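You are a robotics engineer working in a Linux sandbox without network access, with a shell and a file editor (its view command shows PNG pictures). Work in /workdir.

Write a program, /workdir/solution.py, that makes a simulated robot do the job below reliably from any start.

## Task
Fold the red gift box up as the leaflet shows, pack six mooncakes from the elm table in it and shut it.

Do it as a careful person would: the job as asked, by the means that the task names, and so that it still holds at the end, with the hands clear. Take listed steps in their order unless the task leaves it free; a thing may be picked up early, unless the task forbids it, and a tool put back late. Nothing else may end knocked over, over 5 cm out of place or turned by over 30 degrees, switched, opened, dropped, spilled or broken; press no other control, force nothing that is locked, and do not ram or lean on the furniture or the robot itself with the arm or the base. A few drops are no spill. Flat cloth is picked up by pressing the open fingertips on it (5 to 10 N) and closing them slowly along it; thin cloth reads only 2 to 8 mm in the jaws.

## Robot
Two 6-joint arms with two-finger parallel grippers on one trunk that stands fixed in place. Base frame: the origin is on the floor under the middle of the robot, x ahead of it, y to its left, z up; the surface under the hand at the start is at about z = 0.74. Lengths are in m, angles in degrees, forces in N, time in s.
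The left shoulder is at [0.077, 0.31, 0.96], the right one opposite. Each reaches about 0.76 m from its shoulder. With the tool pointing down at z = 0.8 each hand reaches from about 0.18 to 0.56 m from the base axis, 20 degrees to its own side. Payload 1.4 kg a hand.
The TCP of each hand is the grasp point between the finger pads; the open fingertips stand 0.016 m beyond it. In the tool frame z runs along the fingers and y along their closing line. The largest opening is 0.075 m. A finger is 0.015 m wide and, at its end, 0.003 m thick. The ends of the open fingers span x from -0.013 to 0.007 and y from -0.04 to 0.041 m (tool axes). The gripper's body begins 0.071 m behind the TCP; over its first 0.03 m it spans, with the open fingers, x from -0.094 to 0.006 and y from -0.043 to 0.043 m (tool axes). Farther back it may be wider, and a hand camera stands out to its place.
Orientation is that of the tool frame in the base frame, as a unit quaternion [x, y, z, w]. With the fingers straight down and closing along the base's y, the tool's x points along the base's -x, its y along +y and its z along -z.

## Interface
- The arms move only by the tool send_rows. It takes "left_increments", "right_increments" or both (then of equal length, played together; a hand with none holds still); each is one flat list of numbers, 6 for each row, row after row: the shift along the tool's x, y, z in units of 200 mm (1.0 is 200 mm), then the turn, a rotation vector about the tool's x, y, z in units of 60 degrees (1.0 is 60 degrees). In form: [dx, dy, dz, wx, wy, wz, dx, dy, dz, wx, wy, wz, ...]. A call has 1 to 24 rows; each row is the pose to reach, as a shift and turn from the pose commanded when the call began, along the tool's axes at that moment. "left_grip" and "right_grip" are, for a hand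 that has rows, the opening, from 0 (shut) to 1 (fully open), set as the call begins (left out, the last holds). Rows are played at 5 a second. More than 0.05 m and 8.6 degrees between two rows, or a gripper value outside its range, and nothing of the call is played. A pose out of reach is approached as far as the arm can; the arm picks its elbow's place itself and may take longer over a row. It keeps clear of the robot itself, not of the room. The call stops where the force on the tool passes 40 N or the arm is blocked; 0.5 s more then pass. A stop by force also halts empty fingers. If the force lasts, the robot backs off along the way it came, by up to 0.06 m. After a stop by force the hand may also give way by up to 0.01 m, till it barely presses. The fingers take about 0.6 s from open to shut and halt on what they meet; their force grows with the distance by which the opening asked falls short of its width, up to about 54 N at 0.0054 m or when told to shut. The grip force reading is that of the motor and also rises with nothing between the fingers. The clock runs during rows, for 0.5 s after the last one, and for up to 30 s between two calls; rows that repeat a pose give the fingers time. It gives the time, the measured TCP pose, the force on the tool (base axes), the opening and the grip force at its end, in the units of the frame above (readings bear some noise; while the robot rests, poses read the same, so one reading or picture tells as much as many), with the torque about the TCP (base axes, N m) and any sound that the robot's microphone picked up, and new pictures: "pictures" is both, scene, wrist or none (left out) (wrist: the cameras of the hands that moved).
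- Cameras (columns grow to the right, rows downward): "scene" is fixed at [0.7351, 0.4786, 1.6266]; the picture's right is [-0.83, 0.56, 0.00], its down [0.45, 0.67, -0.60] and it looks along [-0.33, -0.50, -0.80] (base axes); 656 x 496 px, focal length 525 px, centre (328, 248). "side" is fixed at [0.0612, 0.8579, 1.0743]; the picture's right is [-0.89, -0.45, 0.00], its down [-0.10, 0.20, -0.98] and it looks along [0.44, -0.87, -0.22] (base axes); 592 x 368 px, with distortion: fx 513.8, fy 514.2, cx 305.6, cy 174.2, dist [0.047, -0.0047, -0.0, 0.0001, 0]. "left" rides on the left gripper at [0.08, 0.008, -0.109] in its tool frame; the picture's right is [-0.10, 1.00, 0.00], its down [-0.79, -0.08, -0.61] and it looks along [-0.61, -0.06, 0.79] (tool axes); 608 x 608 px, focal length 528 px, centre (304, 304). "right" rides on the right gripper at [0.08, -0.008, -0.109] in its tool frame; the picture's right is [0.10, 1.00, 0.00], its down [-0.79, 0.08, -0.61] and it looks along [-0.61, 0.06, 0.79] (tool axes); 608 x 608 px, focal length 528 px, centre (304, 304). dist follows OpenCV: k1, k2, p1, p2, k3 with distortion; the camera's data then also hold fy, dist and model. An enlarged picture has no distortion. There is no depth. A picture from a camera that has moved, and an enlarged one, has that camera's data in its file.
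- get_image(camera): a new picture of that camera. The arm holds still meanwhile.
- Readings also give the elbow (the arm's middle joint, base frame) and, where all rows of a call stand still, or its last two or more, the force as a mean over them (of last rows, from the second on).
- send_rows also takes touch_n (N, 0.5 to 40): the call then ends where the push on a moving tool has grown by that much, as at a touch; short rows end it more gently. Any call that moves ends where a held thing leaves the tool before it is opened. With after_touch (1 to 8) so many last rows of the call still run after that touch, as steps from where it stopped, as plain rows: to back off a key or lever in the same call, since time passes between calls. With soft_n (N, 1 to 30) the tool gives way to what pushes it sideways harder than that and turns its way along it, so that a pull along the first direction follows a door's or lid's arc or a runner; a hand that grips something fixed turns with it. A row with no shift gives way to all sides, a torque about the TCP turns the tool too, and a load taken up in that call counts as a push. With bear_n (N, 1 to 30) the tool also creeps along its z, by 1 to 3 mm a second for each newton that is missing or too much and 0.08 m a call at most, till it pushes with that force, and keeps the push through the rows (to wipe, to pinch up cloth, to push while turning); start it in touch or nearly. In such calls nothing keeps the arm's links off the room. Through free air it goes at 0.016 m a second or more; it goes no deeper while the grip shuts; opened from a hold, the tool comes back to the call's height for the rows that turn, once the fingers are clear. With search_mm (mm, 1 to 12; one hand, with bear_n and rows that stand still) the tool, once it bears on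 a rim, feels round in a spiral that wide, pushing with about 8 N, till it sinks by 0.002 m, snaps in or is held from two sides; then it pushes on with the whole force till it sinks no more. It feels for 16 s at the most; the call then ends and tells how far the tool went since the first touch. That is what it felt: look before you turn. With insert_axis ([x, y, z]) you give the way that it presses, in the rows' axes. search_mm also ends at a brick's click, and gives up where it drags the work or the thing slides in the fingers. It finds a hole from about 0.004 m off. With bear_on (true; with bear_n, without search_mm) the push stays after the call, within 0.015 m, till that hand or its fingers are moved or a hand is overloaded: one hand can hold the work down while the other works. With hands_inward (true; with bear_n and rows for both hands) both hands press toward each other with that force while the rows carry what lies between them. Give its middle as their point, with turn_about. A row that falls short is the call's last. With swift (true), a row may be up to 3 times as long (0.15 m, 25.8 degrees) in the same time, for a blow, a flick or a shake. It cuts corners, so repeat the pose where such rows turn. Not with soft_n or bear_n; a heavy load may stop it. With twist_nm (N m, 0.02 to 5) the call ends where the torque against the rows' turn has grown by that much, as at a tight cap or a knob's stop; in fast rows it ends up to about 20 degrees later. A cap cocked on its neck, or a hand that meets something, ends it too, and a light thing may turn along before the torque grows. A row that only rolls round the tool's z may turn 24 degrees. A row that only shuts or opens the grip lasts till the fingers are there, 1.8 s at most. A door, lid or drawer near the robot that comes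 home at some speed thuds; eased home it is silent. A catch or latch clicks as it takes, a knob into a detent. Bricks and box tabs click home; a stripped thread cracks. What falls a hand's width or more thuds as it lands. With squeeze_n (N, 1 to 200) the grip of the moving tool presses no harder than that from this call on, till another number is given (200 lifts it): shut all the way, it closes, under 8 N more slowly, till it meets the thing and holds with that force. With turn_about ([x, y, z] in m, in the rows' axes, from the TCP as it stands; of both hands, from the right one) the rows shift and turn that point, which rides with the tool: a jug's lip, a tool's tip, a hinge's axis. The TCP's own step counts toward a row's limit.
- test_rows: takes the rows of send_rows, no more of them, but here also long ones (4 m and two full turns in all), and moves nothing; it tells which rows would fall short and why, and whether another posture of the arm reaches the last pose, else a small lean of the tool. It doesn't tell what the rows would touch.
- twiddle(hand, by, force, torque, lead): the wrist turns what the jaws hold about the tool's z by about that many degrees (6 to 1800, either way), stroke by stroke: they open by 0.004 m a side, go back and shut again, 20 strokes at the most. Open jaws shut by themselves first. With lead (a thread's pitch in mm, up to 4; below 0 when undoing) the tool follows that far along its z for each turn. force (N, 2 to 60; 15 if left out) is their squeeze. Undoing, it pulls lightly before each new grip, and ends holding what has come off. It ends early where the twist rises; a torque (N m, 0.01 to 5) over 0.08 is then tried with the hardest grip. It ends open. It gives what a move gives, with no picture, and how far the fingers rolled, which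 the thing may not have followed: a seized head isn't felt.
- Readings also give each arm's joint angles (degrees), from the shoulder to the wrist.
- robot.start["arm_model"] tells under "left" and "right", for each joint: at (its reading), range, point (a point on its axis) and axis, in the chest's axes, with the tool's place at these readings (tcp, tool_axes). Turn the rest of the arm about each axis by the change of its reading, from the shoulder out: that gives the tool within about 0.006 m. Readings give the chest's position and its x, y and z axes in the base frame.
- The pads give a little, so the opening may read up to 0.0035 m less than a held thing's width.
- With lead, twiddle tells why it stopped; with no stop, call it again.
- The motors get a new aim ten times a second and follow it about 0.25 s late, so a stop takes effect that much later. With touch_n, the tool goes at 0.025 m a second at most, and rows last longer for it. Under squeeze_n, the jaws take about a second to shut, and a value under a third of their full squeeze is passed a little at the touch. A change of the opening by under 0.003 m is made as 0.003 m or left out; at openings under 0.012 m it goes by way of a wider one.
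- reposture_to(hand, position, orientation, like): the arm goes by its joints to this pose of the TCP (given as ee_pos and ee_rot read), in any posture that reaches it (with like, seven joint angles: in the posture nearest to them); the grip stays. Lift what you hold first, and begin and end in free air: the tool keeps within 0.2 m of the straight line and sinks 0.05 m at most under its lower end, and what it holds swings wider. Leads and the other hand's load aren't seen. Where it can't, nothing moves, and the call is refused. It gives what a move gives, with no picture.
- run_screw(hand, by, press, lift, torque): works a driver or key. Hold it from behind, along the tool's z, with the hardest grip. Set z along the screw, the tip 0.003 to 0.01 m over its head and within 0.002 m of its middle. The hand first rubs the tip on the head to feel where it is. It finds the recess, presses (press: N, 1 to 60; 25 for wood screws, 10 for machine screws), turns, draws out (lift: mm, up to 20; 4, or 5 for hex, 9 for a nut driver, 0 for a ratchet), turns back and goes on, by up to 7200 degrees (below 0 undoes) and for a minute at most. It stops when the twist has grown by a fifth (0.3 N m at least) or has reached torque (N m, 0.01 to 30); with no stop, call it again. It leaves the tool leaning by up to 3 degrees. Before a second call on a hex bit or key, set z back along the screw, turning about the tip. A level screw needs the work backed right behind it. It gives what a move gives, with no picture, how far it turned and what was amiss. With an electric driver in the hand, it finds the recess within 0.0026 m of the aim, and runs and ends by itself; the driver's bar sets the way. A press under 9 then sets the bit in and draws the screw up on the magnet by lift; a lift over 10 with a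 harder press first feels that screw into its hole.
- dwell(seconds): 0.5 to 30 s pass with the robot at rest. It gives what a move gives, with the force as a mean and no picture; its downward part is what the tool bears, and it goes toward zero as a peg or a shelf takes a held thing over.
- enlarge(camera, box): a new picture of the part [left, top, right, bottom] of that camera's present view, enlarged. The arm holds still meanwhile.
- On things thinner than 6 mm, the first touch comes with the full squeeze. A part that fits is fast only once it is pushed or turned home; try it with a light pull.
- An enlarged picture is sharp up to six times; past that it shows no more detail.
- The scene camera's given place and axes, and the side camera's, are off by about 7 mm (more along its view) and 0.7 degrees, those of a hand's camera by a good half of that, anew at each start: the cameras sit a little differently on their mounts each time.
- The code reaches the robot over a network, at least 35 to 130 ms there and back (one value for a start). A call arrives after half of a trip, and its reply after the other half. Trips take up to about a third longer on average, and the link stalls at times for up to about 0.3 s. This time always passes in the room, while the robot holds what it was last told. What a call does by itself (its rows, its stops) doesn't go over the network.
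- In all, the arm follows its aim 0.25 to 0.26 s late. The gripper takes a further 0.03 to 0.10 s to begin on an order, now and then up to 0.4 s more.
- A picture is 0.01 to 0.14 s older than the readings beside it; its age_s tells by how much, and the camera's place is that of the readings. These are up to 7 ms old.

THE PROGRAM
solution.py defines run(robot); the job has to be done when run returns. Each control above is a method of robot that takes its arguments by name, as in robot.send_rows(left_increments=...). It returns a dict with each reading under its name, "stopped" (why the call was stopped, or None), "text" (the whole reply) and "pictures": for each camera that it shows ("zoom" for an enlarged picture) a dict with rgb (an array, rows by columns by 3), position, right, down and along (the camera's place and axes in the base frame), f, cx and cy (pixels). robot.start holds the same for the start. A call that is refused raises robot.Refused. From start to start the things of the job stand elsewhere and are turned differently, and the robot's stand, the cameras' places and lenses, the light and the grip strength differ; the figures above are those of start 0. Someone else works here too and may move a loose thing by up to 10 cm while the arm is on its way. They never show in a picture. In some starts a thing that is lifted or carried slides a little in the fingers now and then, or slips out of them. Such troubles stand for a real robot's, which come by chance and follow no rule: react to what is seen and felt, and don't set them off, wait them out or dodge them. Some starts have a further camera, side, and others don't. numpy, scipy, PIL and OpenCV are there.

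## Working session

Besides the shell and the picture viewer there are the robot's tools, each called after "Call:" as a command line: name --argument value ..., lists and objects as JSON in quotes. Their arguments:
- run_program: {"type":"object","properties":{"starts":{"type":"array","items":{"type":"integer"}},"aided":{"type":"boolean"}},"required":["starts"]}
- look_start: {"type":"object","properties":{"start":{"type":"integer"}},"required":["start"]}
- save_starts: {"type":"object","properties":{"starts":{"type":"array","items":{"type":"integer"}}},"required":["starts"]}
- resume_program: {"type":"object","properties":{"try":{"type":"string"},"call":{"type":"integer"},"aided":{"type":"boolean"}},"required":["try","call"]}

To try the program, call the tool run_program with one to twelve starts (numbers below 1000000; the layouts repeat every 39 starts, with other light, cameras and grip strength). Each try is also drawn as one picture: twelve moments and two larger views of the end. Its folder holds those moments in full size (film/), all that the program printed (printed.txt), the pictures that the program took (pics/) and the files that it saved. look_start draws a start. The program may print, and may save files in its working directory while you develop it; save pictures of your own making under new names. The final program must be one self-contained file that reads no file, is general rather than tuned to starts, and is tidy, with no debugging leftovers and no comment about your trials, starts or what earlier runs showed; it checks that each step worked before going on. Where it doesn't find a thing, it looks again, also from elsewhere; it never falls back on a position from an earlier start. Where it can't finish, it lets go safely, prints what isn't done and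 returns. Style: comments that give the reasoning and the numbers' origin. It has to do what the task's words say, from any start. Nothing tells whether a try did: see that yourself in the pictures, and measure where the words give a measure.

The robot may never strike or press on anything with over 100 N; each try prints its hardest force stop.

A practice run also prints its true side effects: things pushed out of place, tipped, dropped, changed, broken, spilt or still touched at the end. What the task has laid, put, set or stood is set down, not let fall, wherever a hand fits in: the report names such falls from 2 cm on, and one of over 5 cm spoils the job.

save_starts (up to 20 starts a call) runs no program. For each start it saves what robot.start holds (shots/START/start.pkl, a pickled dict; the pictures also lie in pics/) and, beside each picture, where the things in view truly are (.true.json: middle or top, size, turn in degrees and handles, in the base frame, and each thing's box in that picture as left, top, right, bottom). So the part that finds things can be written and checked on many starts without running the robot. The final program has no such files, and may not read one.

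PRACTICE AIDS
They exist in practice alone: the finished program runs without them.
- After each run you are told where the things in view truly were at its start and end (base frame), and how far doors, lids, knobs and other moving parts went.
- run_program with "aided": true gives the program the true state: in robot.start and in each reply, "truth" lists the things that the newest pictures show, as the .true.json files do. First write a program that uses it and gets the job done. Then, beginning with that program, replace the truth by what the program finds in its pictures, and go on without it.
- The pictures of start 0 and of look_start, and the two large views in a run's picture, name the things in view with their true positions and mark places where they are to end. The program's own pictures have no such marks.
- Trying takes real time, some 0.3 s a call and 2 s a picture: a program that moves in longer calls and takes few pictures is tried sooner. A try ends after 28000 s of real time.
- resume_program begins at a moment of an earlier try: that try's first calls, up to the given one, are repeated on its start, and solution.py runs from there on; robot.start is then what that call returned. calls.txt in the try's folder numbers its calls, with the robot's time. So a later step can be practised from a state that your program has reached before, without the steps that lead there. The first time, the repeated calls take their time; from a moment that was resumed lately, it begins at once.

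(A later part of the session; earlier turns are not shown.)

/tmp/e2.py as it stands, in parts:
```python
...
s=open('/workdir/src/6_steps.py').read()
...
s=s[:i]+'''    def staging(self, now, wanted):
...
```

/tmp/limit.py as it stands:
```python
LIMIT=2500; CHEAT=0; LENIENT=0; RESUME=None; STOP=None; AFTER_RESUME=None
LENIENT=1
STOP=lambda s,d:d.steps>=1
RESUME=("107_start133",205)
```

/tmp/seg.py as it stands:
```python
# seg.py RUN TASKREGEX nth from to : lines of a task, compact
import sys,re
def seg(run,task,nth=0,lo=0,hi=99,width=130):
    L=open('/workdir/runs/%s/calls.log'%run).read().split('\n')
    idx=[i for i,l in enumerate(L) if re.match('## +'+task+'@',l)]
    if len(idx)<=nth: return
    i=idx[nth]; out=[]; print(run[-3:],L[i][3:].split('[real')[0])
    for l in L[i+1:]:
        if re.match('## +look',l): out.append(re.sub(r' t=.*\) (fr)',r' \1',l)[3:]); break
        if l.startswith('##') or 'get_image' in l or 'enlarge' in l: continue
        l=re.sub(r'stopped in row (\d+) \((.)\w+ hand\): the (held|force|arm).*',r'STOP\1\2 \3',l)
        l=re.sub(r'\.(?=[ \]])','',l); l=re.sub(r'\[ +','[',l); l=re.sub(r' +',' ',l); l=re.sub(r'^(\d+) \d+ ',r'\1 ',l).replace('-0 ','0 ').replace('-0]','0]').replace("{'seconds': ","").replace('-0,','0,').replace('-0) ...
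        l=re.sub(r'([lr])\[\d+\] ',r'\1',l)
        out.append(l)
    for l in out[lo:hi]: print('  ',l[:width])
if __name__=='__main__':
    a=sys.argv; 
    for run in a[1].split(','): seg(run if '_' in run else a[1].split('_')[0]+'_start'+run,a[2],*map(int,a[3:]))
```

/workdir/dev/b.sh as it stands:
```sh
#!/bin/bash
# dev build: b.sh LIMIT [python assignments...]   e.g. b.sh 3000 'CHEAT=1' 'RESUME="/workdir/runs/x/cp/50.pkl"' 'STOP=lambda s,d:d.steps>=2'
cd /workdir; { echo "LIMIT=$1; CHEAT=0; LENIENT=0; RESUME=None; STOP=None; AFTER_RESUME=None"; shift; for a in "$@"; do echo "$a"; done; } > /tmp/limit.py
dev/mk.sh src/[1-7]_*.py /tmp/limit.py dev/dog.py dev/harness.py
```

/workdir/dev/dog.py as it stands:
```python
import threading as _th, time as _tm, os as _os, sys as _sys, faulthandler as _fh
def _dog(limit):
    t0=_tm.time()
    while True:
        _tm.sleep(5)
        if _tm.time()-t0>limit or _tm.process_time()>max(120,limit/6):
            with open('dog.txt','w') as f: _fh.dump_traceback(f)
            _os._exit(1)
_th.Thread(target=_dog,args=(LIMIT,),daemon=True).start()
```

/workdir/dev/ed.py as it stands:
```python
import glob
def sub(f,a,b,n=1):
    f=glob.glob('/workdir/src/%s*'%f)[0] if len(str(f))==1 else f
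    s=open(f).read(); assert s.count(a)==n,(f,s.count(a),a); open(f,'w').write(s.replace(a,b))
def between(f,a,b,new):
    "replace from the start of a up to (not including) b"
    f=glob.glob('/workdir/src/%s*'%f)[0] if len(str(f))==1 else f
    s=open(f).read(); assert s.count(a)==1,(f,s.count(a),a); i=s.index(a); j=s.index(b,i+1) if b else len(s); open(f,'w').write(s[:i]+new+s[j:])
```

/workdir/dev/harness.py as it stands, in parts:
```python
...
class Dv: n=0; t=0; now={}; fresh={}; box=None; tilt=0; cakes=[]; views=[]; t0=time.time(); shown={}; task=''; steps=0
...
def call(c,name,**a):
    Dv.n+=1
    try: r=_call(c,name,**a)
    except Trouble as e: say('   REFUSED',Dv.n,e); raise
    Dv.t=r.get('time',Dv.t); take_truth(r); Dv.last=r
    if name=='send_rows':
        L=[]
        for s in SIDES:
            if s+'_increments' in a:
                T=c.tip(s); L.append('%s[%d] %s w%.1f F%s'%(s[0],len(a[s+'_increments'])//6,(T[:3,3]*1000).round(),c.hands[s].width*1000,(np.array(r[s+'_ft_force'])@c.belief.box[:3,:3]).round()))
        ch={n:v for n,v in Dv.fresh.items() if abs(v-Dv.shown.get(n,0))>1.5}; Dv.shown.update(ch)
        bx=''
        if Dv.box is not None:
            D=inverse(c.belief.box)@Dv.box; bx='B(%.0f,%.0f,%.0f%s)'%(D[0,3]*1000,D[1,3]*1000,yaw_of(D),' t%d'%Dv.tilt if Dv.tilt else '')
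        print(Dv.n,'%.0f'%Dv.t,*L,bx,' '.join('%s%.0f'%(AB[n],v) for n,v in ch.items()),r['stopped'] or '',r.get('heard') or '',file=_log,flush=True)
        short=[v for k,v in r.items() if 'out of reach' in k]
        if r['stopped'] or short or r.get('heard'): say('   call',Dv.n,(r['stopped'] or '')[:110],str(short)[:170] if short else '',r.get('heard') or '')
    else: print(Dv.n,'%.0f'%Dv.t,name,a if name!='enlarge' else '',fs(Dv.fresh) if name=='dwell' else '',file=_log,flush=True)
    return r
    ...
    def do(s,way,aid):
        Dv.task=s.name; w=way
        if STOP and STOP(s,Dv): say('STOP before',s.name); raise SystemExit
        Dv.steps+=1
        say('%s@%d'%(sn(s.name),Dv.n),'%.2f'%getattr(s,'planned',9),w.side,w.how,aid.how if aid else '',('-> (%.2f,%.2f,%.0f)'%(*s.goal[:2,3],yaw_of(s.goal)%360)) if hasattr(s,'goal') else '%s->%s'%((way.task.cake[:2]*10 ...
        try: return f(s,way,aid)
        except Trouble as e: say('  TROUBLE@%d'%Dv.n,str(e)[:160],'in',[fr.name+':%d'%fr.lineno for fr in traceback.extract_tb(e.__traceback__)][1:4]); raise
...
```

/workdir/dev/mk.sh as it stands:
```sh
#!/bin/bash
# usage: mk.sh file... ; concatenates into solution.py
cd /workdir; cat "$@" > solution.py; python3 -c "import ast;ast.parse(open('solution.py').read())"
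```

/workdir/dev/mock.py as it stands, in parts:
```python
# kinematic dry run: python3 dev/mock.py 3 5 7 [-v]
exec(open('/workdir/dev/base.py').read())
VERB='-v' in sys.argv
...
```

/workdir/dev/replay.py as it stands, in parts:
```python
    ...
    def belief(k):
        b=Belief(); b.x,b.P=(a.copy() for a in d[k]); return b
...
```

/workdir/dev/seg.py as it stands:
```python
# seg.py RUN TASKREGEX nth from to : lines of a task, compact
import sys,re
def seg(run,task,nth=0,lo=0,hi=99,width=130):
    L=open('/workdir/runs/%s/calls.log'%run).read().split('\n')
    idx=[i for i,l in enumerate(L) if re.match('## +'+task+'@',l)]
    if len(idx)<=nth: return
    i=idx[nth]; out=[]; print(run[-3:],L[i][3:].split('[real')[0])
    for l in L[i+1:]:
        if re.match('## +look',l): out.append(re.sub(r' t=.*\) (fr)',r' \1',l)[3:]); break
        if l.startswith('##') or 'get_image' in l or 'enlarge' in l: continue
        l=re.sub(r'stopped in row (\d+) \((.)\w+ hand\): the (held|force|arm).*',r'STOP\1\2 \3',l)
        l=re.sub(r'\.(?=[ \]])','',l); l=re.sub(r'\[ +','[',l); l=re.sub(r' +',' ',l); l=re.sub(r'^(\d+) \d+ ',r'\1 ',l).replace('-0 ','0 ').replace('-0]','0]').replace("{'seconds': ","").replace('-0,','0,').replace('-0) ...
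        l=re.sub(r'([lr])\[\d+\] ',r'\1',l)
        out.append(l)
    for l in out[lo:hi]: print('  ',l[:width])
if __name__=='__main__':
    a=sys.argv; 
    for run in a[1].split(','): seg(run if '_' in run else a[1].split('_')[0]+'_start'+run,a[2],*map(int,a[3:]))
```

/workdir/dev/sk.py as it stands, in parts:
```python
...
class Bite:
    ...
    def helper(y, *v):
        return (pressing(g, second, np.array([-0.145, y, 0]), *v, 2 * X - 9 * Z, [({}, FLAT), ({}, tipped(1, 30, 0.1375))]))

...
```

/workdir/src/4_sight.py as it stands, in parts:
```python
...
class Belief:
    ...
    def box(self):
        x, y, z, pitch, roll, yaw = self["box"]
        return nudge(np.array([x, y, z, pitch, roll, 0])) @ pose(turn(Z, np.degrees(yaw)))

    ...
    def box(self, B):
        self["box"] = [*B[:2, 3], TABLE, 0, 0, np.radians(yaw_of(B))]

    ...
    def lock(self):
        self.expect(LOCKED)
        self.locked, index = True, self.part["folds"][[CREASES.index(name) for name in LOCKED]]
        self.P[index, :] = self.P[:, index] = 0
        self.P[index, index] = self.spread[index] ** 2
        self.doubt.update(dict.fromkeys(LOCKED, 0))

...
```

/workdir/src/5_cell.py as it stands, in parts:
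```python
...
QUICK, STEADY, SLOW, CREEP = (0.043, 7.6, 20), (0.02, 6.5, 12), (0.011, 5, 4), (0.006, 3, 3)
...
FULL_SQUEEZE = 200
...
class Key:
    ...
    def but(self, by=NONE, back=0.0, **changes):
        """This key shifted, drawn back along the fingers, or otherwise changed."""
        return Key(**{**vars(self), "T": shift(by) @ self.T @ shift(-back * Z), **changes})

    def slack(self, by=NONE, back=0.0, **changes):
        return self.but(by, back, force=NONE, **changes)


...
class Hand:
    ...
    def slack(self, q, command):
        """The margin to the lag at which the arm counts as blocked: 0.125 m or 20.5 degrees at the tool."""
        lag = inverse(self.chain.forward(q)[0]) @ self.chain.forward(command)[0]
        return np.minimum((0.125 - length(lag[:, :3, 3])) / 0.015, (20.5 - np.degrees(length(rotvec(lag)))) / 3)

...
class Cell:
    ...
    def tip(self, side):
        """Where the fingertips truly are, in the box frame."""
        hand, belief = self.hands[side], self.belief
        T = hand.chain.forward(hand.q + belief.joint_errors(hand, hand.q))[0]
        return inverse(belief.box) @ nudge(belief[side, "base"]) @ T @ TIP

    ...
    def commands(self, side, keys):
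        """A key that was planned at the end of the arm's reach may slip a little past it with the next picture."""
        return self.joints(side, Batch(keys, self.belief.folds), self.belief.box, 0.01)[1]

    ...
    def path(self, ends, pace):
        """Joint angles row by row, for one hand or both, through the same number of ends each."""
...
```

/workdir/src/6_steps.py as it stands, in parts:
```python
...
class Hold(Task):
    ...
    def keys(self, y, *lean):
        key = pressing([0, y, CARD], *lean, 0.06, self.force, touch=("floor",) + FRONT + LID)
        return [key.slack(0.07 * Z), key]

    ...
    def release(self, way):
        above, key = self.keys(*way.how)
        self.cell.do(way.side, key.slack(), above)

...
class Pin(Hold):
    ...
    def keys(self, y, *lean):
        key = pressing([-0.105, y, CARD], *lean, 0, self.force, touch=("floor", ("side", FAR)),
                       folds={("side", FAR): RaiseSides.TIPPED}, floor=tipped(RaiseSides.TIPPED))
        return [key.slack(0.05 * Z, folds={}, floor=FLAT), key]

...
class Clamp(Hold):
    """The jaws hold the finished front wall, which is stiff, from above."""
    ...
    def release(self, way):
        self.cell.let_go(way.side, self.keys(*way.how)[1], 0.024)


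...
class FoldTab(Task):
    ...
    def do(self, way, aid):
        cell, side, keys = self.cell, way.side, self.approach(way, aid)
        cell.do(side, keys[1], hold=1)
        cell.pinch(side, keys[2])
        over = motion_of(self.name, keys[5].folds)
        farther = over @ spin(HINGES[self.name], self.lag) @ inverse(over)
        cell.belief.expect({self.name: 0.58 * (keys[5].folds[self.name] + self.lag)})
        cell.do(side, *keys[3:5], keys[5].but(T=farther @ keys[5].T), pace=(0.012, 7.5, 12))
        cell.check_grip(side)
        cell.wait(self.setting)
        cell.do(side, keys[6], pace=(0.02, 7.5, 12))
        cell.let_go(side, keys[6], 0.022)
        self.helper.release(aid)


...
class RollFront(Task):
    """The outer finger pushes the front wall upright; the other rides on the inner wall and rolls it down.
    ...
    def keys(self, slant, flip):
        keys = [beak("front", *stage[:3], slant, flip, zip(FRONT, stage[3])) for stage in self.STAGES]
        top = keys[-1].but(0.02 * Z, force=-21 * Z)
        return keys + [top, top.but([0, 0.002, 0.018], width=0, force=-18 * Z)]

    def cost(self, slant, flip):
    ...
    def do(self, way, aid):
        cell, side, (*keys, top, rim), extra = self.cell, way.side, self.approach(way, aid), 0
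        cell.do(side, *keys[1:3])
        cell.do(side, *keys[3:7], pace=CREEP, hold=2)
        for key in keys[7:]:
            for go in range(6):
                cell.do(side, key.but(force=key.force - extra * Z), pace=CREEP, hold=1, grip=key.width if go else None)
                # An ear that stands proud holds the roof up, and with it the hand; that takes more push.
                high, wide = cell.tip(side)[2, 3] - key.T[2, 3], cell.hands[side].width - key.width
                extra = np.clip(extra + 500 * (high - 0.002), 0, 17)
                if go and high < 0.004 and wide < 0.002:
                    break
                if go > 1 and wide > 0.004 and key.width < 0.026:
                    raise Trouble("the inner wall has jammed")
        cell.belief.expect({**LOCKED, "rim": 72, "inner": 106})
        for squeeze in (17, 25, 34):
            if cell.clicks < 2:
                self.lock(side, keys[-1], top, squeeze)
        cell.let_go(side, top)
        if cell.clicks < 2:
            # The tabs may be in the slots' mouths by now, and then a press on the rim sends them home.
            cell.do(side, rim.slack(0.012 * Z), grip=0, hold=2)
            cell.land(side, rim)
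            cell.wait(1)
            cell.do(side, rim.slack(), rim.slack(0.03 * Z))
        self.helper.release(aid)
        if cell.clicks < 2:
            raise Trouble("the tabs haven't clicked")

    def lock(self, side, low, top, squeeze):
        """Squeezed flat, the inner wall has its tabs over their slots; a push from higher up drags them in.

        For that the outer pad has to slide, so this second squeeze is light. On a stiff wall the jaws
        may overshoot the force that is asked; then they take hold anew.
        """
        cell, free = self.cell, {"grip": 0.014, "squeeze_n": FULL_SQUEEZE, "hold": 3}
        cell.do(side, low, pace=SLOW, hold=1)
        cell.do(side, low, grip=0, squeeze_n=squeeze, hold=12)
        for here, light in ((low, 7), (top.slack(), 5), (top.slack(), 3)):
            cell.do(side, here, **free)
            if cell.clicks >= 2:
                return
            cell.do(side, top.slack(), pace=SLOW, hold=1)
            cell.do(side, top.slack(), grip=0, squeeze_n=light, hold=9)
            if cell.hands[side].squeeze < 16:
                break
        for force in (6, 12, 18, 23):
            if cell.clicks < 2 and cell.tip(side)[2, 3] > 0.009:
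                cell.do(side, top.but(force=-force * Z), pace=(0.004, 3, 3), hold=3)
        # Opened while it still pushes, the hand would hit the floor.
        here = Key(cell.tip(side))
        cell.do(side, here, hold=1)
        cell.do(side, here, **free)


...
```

```bash
cd /workdir; python3 - <<'E'
import sys; sys.path.insert(0,'/workdir/dev')
from ed import *
sub('/workdir/dev/harness.py',"""w%.1f F%s'%(s[0]""","""w%.1f F%s g%.0f'%(s[0]""")
sub('/workdir/dev/harness.py',"""@c.belief.box[:3,:3]).round()))""","""@c.belief.box[:3,:3]).round(),c.hands[s].squeeze))""")
between(6,'''    def lock(self, side, low, top, squeeze):''','''        for force in (6, 12, 18, 23):''','''    def lock(self, side, low, top, squeeze):
        """Squeezed flat, the inner wall has its tabs over their slots; a push from higher up drags them in.

        For that the outer pad has to slide, so this second squeeze is light. On so stiff a wall the jaws
        overshoot a force that is asked, so they are told an opening: each millimetre less gives 10 N.
        """
        cell, hand, free = self.cell, self.cell.hands[side], {"grip": 0.014, "squeeze_n": FULL_SQUEEZE, "hold": 3}
        cell.do(side, low, pace=SLOW, hold=1)
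        cell.do(side, low, grip=0, squeeze_n=squeeze, hold=12)
        flat = min(hand.width, Clamp.THICKNESS)
        opening = flat - 0.0006
        for here in (low, top.slack(), top.slack()):
            cell.do(side, here, **free)
            if cell.clicks >= 2:
                return
            cell.do(side, top.slack(), pace=SLOW, hold=1)
            cell.do(side, top.slack(), grip=opening, hold=5)
            if hand.squeeze < 16 and hand.width < flat + 0.001:
                break
            opening += 0.0004 if hand.squeeze >= 16 else -0.0004
''')
E
dev/b.sh 2500 'LENIENT=1' 'STOP=lambda s,d:d.steps>=1' 'RESUME=("107_start133",205)'
```

```text
(no output)
```

Call:
resume_program --try "107_start133" --call 205 --aided true

```text
start 133: the program ran to its end; ended at 534 s after 65 calls; force stops 0; side effects: none; picture: runs/124_start133/film.png
truly, at the start (base frame, m): red gift box middle [0.449, 0.01, 0.741], turned -178.0 degrees; mooncake middle [0.597, -0.35, 0.753], turned 14.0 degrees; red gift box inside top [0.449, 0.008, 0.743], turned -178.0 degrees; mooncake middle [0.338, 0.263, 0.753], turned -91.0 degrees; mooncake middle [0.365, -0.337, 0.753], turned -57.0 degrees; mooncake middle [0.44, 0.312, 0.753], turned -58.0 degrees; mooncake middle [0.471, -0.345, 0.753], turned -37.0 degrees; mooncake middle [0.465, 0.223, 0.753], turned 0.0 degrees; red gift box right lid wing middle [0.348, -0.181, 0.741], turned to 0.0 degrees (shut 90.0, open 0.0); red gift box right front ear middle [0.328, 0.102, 0.741], turned to 0.0 degrees (shut 90.0, open 0.0); red gift box right back ear middle [0.335, -0.088, 0.741], turned to 0.0 degrees (shut 90.0, open 0.0); red gift box inner wall middle [0.443, 0.152, 0.741],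 turned to 0.0 degrees (shut 90.0, open 0.0); red gift box wall top middle [0.444, 0.129, 0.741], turned to -0.0 degrees (shut 90.0, open 0.0); red gift box lid middle [0.456, -0.174, 0.741], turned to 0.0 degrees (shut 90.0, open 0.0); red gift box front wall middle [0.445, 0.105, 0.741], turned to -0.0 degrees (shut 90.0, open 0.0); red gift box back wall middle [0.452, -0.085, 0.741], turned to -0.0 degrees (shut 90.0, open 0.0)
truly, at the end (base frame, m): red gift box middle [0.404, 0.007, 0.742], turned 173.0 degrees; mooncake middle [0.597, -0.35, 0.753], turned 14.0 degrees; red gift box inside top [0.404, 0.006, 0.743], turned 173.0 degrees; mooncake middle [0.338, 0.263, 0.753], turned -91.0 degrees; mooncake middle [0.365, -0.337, 0.753], turned -57.0 degrees; mooncake middle [0.44, 0.312, 0.753], turned -58.0 degrees; mooncake middle [0.471, -0.345, 0.753], turned -37.0 degrees; mooncake middle [0.467, 0.225, 0.753], turned 2.0 degrees; red gift box right lid wing middle [0.275, -0.165, 0.742], turned to 0.1 degrees (shut 90.0, open 0.0); red gift box lid flap middle [0.371, -0.26, 0.742], turned to 0.1 degrees (shut 90.0, open 0.0); red gift box lid middle [0.382, -0.176, 0.742], turned to 0.0 degrees (shut 90.0, open 0.0); red gift box right front ear middle [0.342, 0.086, 0.763], turned to 89.5 degrees (shut 90.0, open 0.0); red gift box right back ear middle [0.322, -0.055, 0.763], turned to 86.4 degrees (shut 90.0, open 0.0); red gift box wall top middle [0.413, 0.078, 0.783], turned to 80.6 degrees (shut 90.0, open 0.0); red gift box front wall middle [0.414, 0.081, 0.762], turned to 89.3 degrees (shut 90.0, open 0.0); red gift box inner wall middle [0.413, 0.074, 0.764], turned to 98.2 degrees (shut 90.0, open 0.0)
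truly, parts that move: red gift box right lid wing turns from 90 (shut) to 0 (open) degrees: 0 at the start, 0 to 0.1 on the way, 0.1 at the end; red gift box right front ear turns from 90 (shut) to 0 (open) degrees: 0 at the start, 0 to 100.9 on the way, 89.5 at the end; red gift box right back ear turns from 90 (shut) to 0 (open) degrees: 0 at the start, 0 to 86.4 on the way, 86.4 at the end; red gift box inner wall turns from 90 (shut) to 0 (open) degrees: 0 at the start, 0 to 109.4 on the way, 98.2 at the end; red gift box wall top turns from 90 (shut) to 0 (open) degrees: -0 at the start, -0 to 98.9 on the way, 80.6 at the end; red gift box lid turns from 90 (shut) to 0 (open) degrees: 0 at the start, -0.2 to 0 on the way, 0 at the end; red gift box front wall turns from 90 (shut) to 0 (open) degrees: -0 at the start, -0 to 90.8 on the way, 89.3 at the end; red gift box back wall turns from 90 (shut) to 0 (open) degrees: -0 at the start, -0 to 0.9 on the way, -0 at the end
```

```bash
cd /workdir; python3 dev/seg.py 124_start133 RollFront 0 26 95 130
```

```text
133 RollFront@205 0.52 left (20, -1) (0.058, 42, 270, 0)  
   234 l[-5 -63 6] w25.8 F[-2 -2 2] g12 B(-9,-2,-1) 
   235 l[-5 -65 8] w20.2 F[-2 -1 1] g8 B(-9,-2,-1 t1) in80 fr88 ri84 
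   236 l[-5 -66 7] w20.2 F[0 0 0] g7 B(-9,-2,-1) 
   237 l[-6 -71 7] w13.0 F[-1 0 0] g0 B(-9,-2,-1) in108 ri70 STOP2l held
   238 r[1 64 4] w59.9 F[0 1 18] g0 B(-9,-2,-1) 
   239 l[0 -71 6] w13.0 F[-1 -1 1] g0 B(-9,-2,-1) 
   240 l[0 -71 6] w13.0 F[0 -1 1] g0 B(-9,-2,-1) 
   241 l[0 -71 6] w9.0 F[-2 -1 1] g20 B(-9,-2,-1) fr90 in109 
   242 l[1 -72 6] w13.9 F[-1 -1 0] g0 B(-9,-2,-1) 
   243 l[4 -72 24] w13.9 F[-1 0 -1] g0 B(-9,-2,-1) 
   244 l[4 -72 24] w9.7 F[0 -1 0] g11 B(-9,-2,-1) 
   245 l[5 -72 23] w9.7 F[0 -1 5] g11 B(-9,-2,-1) 
   246 l[6 -72 22] w9.7 F[-1 -1 10] g11 B(-9,-2,-1) 
   247 l[7 -73 21] w9.7 F[0 -1 16] g11 B(-9,-2,-1) 
   248 l[8 -73 18] w9.8 F[-1 0 18] g12 B(-9,-2,-1) 
   249 l[5 -72 20] w9.7 F[2 -1 0] g11 B(-9,-2,-1) 
   250 l[7 -72 19] w13.6 F[0 -1 1] g0 B(-9,-2,-1) 
   251 l[6 -72 6] w13.6 F[1 1 1] g0 B(-9,-2,-1) 
   252 l[5 -72 6] w8.7 F[0 -1 0] g26 B(-9,-2,-1) 
   253 l[5 -72 6] w13.7 F[0 -1 2] g0 B(-9,-2,-1) 
   254 l[4 -71 24] w13.7 F[0 0 0] g0 B(-9,-2,-1) 
   255 l[4 -71 25] w9.7 F[0 -1 0] g12 B(-9,-2,-1) 
   256 l[4 -70 25] w14.1 F[0 0 0] g3 B(-9,-2,-1) ri76 in93 
   257 l[4 -70 25] w14.1 F[0 0 -1] g3 B(-9,-2,-1) 
   258 l[4 -71 26] w9.4 F[0 -2 0] g15 B(-9,-2,-1) ri69 in109 
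   259 l[4 -72 24] w9.2 F[-1 0 5] g14 B(-9,-2,-1) 
   260 l[5 -73 23] w9.1 F[-1 0 8] g13 B(-9,-2,-1) ri75 in106 
   261 l[7 -73 21] w9.2 F[1 0 17] g14 B(-9,-2,-1) ri80 in100 click, click
   262 l[4 -72 23] w9.2 F[-1 -1 0] g14 B(-9,-2,-1) 
   263 l[9 -73 23] w14.1 F[0 0 1] g0 B(-9,-2,-1) in98 
   264 l[7 -72 24] w26.2 F[0 0 0] g0 B(-9,-2,-1) 
   265 l[20 -71 73] w26.2 F[-1 1 0] g0 B(-9,-2,-1) sN88 
   266 r[5 63 66] w60.1 F[1 1 -1] g0 B(-8,-2,-1) 
   267 l[160 -227 240] w75.0 F[0 1 0] g0 r[106 265 244] w75.0 F[-2 -1 0] g0 B(-8,-2,-1) 
     look@270 fr89 ri81 in98 sN88 sF87 feN90 feF90 beN86 beF85 | err(-0,2,-0.3)   cakes 6+0
```

```bash
cd /workdir; cat > /tmp/exp2.py <<'E'
_lock0=RollFront.lock
def _lock(self, side, low, top, squeeze):
    cell=self.cell; free={"grip": 0.014, "squeeze_n": FULL_SQUEEZE, "hold": 3}
    cell.do(side, low, pace=SLOW, hold=1)
    cell.do(side, low, grip=0, squeeze_n=squeeze, hold=12)
    y=cell.tip(side)[1,3]-low.T[1,3]
    cell.do(side, low, **free)
    if cell.clicks>=2: return
    rim=top.but([0, y+0.0005, 0.018], width=0, force=-18 * Z)
    cell.do(side, top.slack(), rim.slack(0.012 * Z), hold=1)
    cell.do(side, rim.slack(0.012 * Z), grip=0, hold=2)
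    cell.do(side, rim.slack(0.005*Z), rim.slack(-0.005*Z), pace=CREEP, hold=1)
    for f in (5,10,15,20,25):
        if cell.clicks<2: cell.do(side, rim.but(force=-f*Z), pace=CREEP, hold=2)
    cell.do(side, rim.slack(), rim.slack(0.012 * Z))
    cell.do(side, rim.slack(0.012 * Z), grip=0.02, hold=2)
    raise SystemExit
RollFront.lock=_lock
E
dev/b.sh 2500 'LENIENT=1' 'STOP=lambda s,d:d.steps>=1' 'RESUME=("107_start133",205)' "$(cat /tmp/exp2.py)"
```

```text
(no output)
```

Call:
resume_program --try "107_start133" --call 205 --aided true

```text
start 133: the program ran to its end; ended at 487 s after 42 calls; force stops 0; side effects: none; picture: runs/125_start133/film.png
truly, at the start (base frame, m): red gift box middle [0.449, 0.01, 0.741], turned -178.0 degrees; mooncake middle [0.597, -0.35, 0.753], turned 14.0 degrees; red gift box inside top [0.449, 0.008, 0.743], turned -178.0 degrees; mooncake middle [0.338, 0.263, 0.753], turned -91.0 degrees; mooncake middle [0.365, -0.337, 0.753], turned -57.0 degrees; mooncake middle [0.44, 0.312, 0.753], turned -58.0 degrees; mooncake middle [0.471, -0.345, 0.753], turned -37.0 degrees; mooncake middle [0.465, 0.223, 0.753], turned 0.0 degrees; red gift box right lid wing middle [0.348, -0.181, 0.741], turned to 0.0 degrees (shut 90.0, open 0.0); red gift box right front ear middle [0.328, 0.102, 0.741], turned to 0.0 degrees (shut 90.0, open 0.0); red gift box right back ear middle [0.335, -0.088, 0.741], turned to 0.0 degrees (shut 90.0, open 0.0); red gift box inner wall middle [0.443, 0.152, 0.741], turned to 0.0 degrees (shut 90.0, open 0.0); red gift box wall top middle [0.444, 0.129, 0.741], turned to -0.0 degrees (shut 90.0, open 0.0); red gift box lid middle [0.456, -0.174, 0.741], turned to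 0.0 degrees (shut 90.0, open 0.0); red gift box front wall middle [0.445, 0.105, 0.741], turned to -0.0 degrees (shut 90.0, open 0.0); red gift box back wall middle [0.452, -0.085, 0.741], turned to -0.0 degrees (shut 90.0, open 0.0)
truly, at the end (base frame, m): red gift box middle [0.4, 0.009, 0.741], turned 174.0 degrees; mooncake middle [0.597, -0.35, 0.753], turned 14.0 degrees; red gift box inside top [0.399, 0.007, 0.743], turned 174.0 degrees; mooncake middle [0.338, 0.263, 0.753], turned -91.0 degrees; mooncake middle [0.365, -0.337, 0.753], turned -57.0 degrees; mooncake middle [0.44, 0.312, 0.753], turned -58.0 degrees; mooncake middle [0.471, -0.345, 0.753], turned -37.0 degrees; mooncake middle [0.467, 0.225, 0.753], turned 2.0 degrees; red gift box right lid wing middle [0.272, -0.165, 0.742], turned to 0.1 degrees (shut 90.0, open 0.0); red gift box lid flap middle [0.37, -0.259, 0.742], turned to 0.1 degrees (shut 90.0, open 0.0); red gift box lid middle [0.379, -0.174, 0.742], turned to -0.0 degrees (shut 90.0, open 0.0); red gift box right front ear middle [0.337, 0.087, 0.763], turned to 89.5 degrees (shut 90.0, open 0.0); red gift box right back ear middle [0.318, -0.055, 0.762], turned to 86.4 degrees (shut 90.0, open 0.0); red gift box wall top middle [0.408, 0.079, 0.783], turned to 81.0 degrees (shut 90.0, open 0.0); red gift box front wall middle [0.408, 0.083, 0.762], turned to 89.3 degrees (shut 90.0, open 0.0); red gift box inner wall middle [0.407, 0.076, 0.763], turned to 97.9 degrees (shut 90.0, open 0.0)
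truly, parts that move: red gift box right lid wing turns from 90 (shut) to 0 (open) degrees: 0 at the start, 0 to 0.1 on the way, 0.1 at the end; red gift box right front ear turns from 90 (shut) to 0 (open) degrees: 0 at the start, 0 to 100.8 on the way, 89.5 at the end; red gift box right back ear turns from 90 (shut) to 0 (open) degrees: 0 at the start, 0 to 86.4 on the way, 86.4 at the end; red gift box inner wall turns from 90 (shut) to 0 (open) degrees: 0 at the start, 0 to 106.2 on the way, 97.9 at the end; red gift box wall top turns from 90 (shut) to 0 (open) degrees: -0 at the start, -0 to 98.9 on the way, 81 at the end; red gift box lid turns from 90 (shut) to 0 (open) degrees: 0 at the start, -0.2 to 0 on the way, -0 at the end; red gift box front wall turns from 90 (shut) to 0 (open) degrees: -0 at the start, -0 to 90.8 on the way, 89.3 at the end; red gift box back wall turns from 90 (shut) to 0 (open) degrees: -0 at the start, -0 to 0.3 on the way, 0 at the end
```

```bash
cd /workdir; python3 dev/seg.py 125_start133 RollFront 0 24 95 130
```

```text
133 RollFront@205 0.52 left (20, -1) (0.058, 42, 270, 0)  
   232 l[0 -65 7] w21.0 F[-2 -3 2] g20 B(-4,-3,0) 
   233 l[0 -65 7] w20.9 F[-1 -3 3] g19 B(-4,-3,0) 
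   234 l[-1 -67 7] w20.3 F[-1 -1 1] g15 B(-4,-3,0) in78 ri85 
   235 l[1 -72 6] w12.9 F[0 0 0] g0 B(-4,-3,0) in106 ri71 STOP2l held
   236 r[1 64 4] w59.9 F[-1 -1 17] g0 B(-3,-3,0) 
   237 l[1 -72 6] w12.9 F[-1 0 0] g0 B(-3,-3,0) 
   238 l[1 -72 6] w12.9 F[-1 0 0] g0 B(-3,-3,0) 
   239 l[1 -72 6] w9.1 F[-1 -1 2] g13 B(-3,-3,0) ri75 
   240 l[1 -72 6] w14.0 F[-1 1 1] g0 B(-3,-3,0) in98 ri81 click, click
   241 l[2 -71 24] w26.0 F[0 -1 0] g0 B(-3,-3,0) 
   242 l[18 -69 73] w26.0 F[-3 1 0] g0 B(-3,-3,0) 
   243 r[3 61 68] w60.1 F[-3 -1 -1] g0 B(-4,-3,0) 
   244 l[163 -227 239] w75.0 F[0 1 -1] g0 r[106 268 242] w75.0 F[0 0 -1] g0 B(-4,-3,0) 
     look@247 fr89 ri81 in98 sN83 sF87 feN90 feF90 beN86 beF85 | err(1,3,-0.7)   cakes 6+0
```

```bash
cd /workdir; sed -i 's/squeeze_n=squeeze, hold=12/squeeze_n=30, hold=12/' /tmp/exp2.py; dev/b.sh 2500 'LENIENT=1' 'STOP=lambda s,d:d.steps>=1' 'RESUME=("107_start133",205)' "$(cat /tmp/exp2.py)"
```

```text
(no output)
```

Call:
resume_program --try "107_start133" --call 205 --aided true

```text
start 133: the program ran to its end; ended at 489 s after 41 calls; force stops 0; side effects: none; picture: runs/126_start133/film.png
truly, at the start (base frame, m): red gift box middle [0.449, 0.01, 0.741], turned -178.0 degrees; mooncake middle [0.597, -0.35, 0.753], turned 14.0 degrees; red gift box inside top [0.449, 0.008, 0.743], turned -178.0 degrees; mooncake middle [0.338, 0.263, 0.753], turned -91.0 degrees; mooncake middle [0.365, -0.337, 0.753], turned -57.0 degrees; mooncake middle [0.44, 0.312, 0.753], turned -58.0 degrees; mooncake middle [0.471, -0.345, 0.753], turned -37.0 degrees; mooncake middle [0.465, 0.223, 0.753], turned 0.0 degrees; red gift box right lid wing middle [0.348, -0.181, 0.741], turned to 0.0 degrees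 (shut 90.0, open 0.0); red gift box right front ear middle [0.328, 0.102, 0.741], turned to 0.0 degrees (shut 90.0, open 0.0); red gift box right back ear middle [0.335, -0.088, 0.741], turned to 0.0 degrees (shut 90.0, open 0.0); red gift box inner wall middle [0.443, 0.152, 0.741], turned to 0.0 degrees (shut 90.0, open 0.0); red gift box wall top middle [0.444, 0.129, 0.741], turned to -0.0 degrees (shut 90.0, open 0.0); red gift box lid middle [0.456, -0.174, 0.741], turned to 0.0 degrees (shut 90.0, open 0.0); red gift box front wall middle [0.445, 0.105, 0.741], turned to -0.0 degrees (shut 90.0, open 0.0); red gift box back wall middle [0.452, -0.085, 0.741], turned to -0.0 degrees (shut 90.0, open 0.0)
truly, at the end (base frame, m): red gift box middle [0.403, 0.007, 0.742], turned 173.0 degrees; mooncake middle [0.597, -0.35, 0.753], turned 14.0 degrees; red gift box inside top [0.403, 0.005, 0.743], turned 173.0 degrees; mooncake middle [0.338, 0.263, 0.753], turned -91.0 degrees; mooncake middle [0.365, -0.337, 0.753], turned -57.0 degrees; mooncake middle [0.44, 0.312, 0.753], turned -58.0 degrees; mooncake middle [0.471, -0.345, 0.753], turned -37.0 degrees; mooncake middle [0.467, 0.225, 0.753], turned 2.0 degrees; red gift box right lid wing middle [0.275, -0.166, 0.742], turned to 0.1 degrees (shut 90.0, open 0.0); red gift box lid flap middle [0.372, -0.261, 0.742], turned to 0.1 degrees (shut 90.0, open 0.0); red gift box lid middle [0.382, -0.176, 0.742], turned to 0.0 degrees (shut 90.0, open 0.0); red gift box right front ear middle [0.341, 0.086, 0.763], turned to 89.5 degrees (shut 90.0, open 0.0); red gift box right back ear middle [0.322, -0.056, 0.763], turned to 86.1 degrees (shut 90.0, open 0.0); red gift box wall top middle [0.412, 0.077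, 0.783], turned to 80.8 degrees (shut 90.0, open 0.0); red gift box front wall middle [0.412, 0.081, 0.762], turned to 89.3 degrees (shut 90.0, open 0.0); red gift box inner wall middle [0.411, 0.074, 0.763], turned to 98.1 degrees (shut 90.0, open 0.0)
truly, parts that move: red gift box right lid wing turns from 90 (shut) to 0 (open) degrees: 0 at the start, 0 to 0.1 on the way, 0.1 at the end; red gift box right front ear turns from 90 (shut) to 0 (open) degrees: 0 at the start, 0 to 100.8 on the way, 89.5 at the end; red gift box right back ear turns from 90 (shut) to 0 (open) degrees: 0 at the start, 0 to 86.4 on the way, 86.1 at the end; red gift box inner wall turns from 90 (shut) to 0 (open) degrees: 0 at the start, 0 to 109 on the way, 98.1 at the end; red gift box wall top turns from 90 (shut) to 0 (open) degrees: -0 at the start, -0 to 99 on the way, 80.8 at the end; red gift box lid turns from 90 (shut) to 0 (open) degrees: 0 at the start, -0.2 to 0 on the way, 0 at the end; red gift box front wall turns from 90 (shut) to 0 (open) degrees: -0 at the start, -0 to 90.8 on the way, 89.3 at the end; red gift box back wall turns from 90 (shut) to 0 (open) degrees: -0 at the start, -0 to 0.3 on the way, -0 at the end
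```

```bash
cd /workdir; python3 dev/seg.py 126_start133 RollFront 0 26 95 130
```

```text
133 RollFront@205 0.52 left (20, -1) (0.058, 42, 270, 0)  
   234 l[-3 -64 6] w20.9 F[-2 -2 1] g15 B(-8,-2,-1) in77 fr88 ri86 
   235 l[-4 -66 6] w20.6 F[-2 1 1] g13 B(-8,-2,-1) 
   236 l[-3 -68 6] w14.1 F[-2 -1 1] g7 B(-8,-2,-1) in100 ri72 
   237 l[-3 -68 6] w14.1 F[-1 0 0] g7 B(-8,-2,-1) 
   238 l[-3 -71 6] w8.8 F[-1 -2 1] g28 B(-8,-2,-1) fr90 in109 
   239 l[-1 -69 6] w13.9 F[0 -1 1] g0 B(-8,-2,-1) in98 ri81 click, click
   240 l[4 -70 22] w25.8 F[-1 0 -1] g0 B(-8,-2,-1) 
   241 l[19 -70 69] w25.8 F[-1 1 1] g0 B(-8,-2,-1) sN88 
   242 r[5 66 68] w60.1 F[-1 0 0] g0 B(-7,-2,-1) 
   243 l[161 -229 238] w74.5 F[-1 0 1] g0 r[112 265 244] w75.0 F[0 0 -1] g0 B(-7,-2,-1) 
     look@246 fr89 ri81 in98 sN88 sF87 feN90 feF90 beN86 beF85 | err(-0,3,-0.0)   cakes 6+0
```

```bash
cd /workdir; python3 - <<'E'
import sys; sys.path.insert(0,'/workdir/dev')
from ed import *
sub(6,'''        flat = min(hand.width, Clamp.THICKNESS)
        opening = flat - 0.0006
''','''        opening = Clamp.THICKNESS - 0.0014
''')
sub(6,'''            if hand.squeeze < 16 and hand.width < flat + 0.001:
                break
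            opening += 0.0004 if hand.squeeze >= 16 else -0.0004
''','''            if hand.squeeze < 16 and hand.width < Clamp.THICKNESS + 0.00015:
                break
            opening += 0.0003 if hand.squeeze >= 16 else -0.0003
''')
sub(6,'''        top = keys[-1].but(0.02 * Z, force=-21 * Z)
        return keys + [top, top.but([0, 0.002, 0.018], width=0, force=-18 * Z)]
''','''        return keys + [keys[-1].but(0.02 * Z, force=-21 * Z)]
''')
sub(6,"(*keys, top, rim), extra","(*keys, top), extra")
sub(6,"for squeeze in (17, 25, 34):","for squeeze in (17, 28, 13, 34):")
between(6,'''        if cell.clicks < 2:
            # The tabs may be in the slots' mouths by now''','''        self.helper.release(aid)
        if cell.clicks < 2:''','')
E
sed -n '/^class RollFront/,/^class LiftLid/p' src/6_steps.py | sed -n 18,90p
python3 dev/mock.py 16 | cut -c1-200
```

```text
              ((76, 6), (24, 0), (2, -3), (90, 92, 66)), ((76, 6), (19, 0), (1, -2), (90, 82, 86)),
              ((77, 6), (13, 0), (0, -1), (90, 70, 108)))

    def __init__(self, cell):
        super().__init__(cell)
        self.helper = Hold(cell, (0.04, 0.058), 16, (0, 15, 30, 42))

    def keys(self, slant, flip):
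        keys = [beak("front", *stage[:3], slant, flip, zip(FRONT, stage[3])) for stage in self.STAGES]
        return keys + [keys[-1].but(0.02 * Z, force=-21 * Z)]

    def cost(self, slant, flip):
        return abs(slant) / 200

    def do(self, way, aid):
        cell, side, (*keys, top), extra = self.cell, way.side, self.approach(way, aid), 0
        cell.do(side, *keys[1:3])
        cell.do(side, *keys[3:7], pace=CREEP, hold=2)
        for key in keys[7:]:
            for go in range(6):
                cell.do(side, key.but(force=key.force - extra * Z), pace=CREEP, hold=1, grip=key.width if go else None)
                # An ear that stands proud holds the roof up, and with it the hand; that takes more push.
                high, wide = cell.tip(side)[2, 3] - key.T[2, 3], cell.hands[side].width - key.width
                extra = np.clip(extra + 500 * (high - 0.002), 0, 17)
                if go and high < 0.004 and wide < 0.002:
                    break
                if go > 1 and wide > 0.004 and key.width < 0.026:
                    raise Trouble("the inner wall has jammed")
        cell.belief.expect({**LOCKED, "rim": 72, "inner": 106})
        for squeeze in (17, 28, 13, 34):
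            if cell.clicks < 2:
                self.lock(side, keys[-1], top, squeeze)
        cell.let_go(side, top)
        self.helper.release(aid)
        if cell.clicks < 2:
            raise Trouble("the tabs haven't clicked")

    def lock(self, side, low, top, squeeze):
        """Squeezed flat, the inner wall has its tabs over their slots; a push from higher up drags them in.

        For that the outer pad has to slide, so this second squeeze is light. On so stiff a wall the jaws
        overshoot a force that is asked, so they are told an opening: each millimetre less gives 10 N.
        """
        cell, hand, free = self.cell, self.cell.hands[side], {"grip": 0.014, "squeeze_n": FULL_SQUEEZE, "hold": 3}
        cell.do(side, low, pace=SLOW, hold=1)
        cell.do(side, low, grip=0, squeeze_n=squeeze, hold=12)
        opening = Clamp.THICKNESS - 0.0014
        for here in (low, top.slack(), top.slack()):
            cell.do(side, here, **free)
            if cell.clicks >= 2:
                return
            cell.do(side, top.slack(), pace=SLOW, hold=1)
            cell.do(side, top.slack(), grip=opening, hold=5)
            if hand.squeeze < 16 and hand.width < Clamp.THICKNESS + 0.00015:
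                break
            opening += 0.0003 if hand.squeeze >= 16 else -0.0003
        for force in (6, 12, 18, 23):
            if cell.clicks < 2 and cell.tip(side)[2, 3] > 0.009:
                cell.do(side, top.but(force=-force * Z), pace=(0.004, 3, 3), hold=3)
        # Opened while it still pushes, the hand would hit the floor.
        here = Key(cell.tip(side))
        cell.do(side, here, hold=1)
        cell.do(side, here, **free)


class LiftLid(Task):
== 16 box [0.449, 0.01] 182.0 edge 0.26 end -0.43 leaflet x 0.64 6 cakes
   Drag RaiseSides Carry sN sF Carry beN beF feN feF CreaseRim RollFront LiftLid Carry wF:0.4 Carry wN Carry flap c1 c2 c3 c4 c5 MoveCake c6 ShutLid PressLid
   sim 826 s, 340 calls, 126 pics, cpu 38
```

```bash
cd /workdir; cp -r src /tmp/src_1500; dev/b.sh 5000; python3 -c "import ast;ast.parse(open('solution.py').read())"
```

```text
(no output)
```

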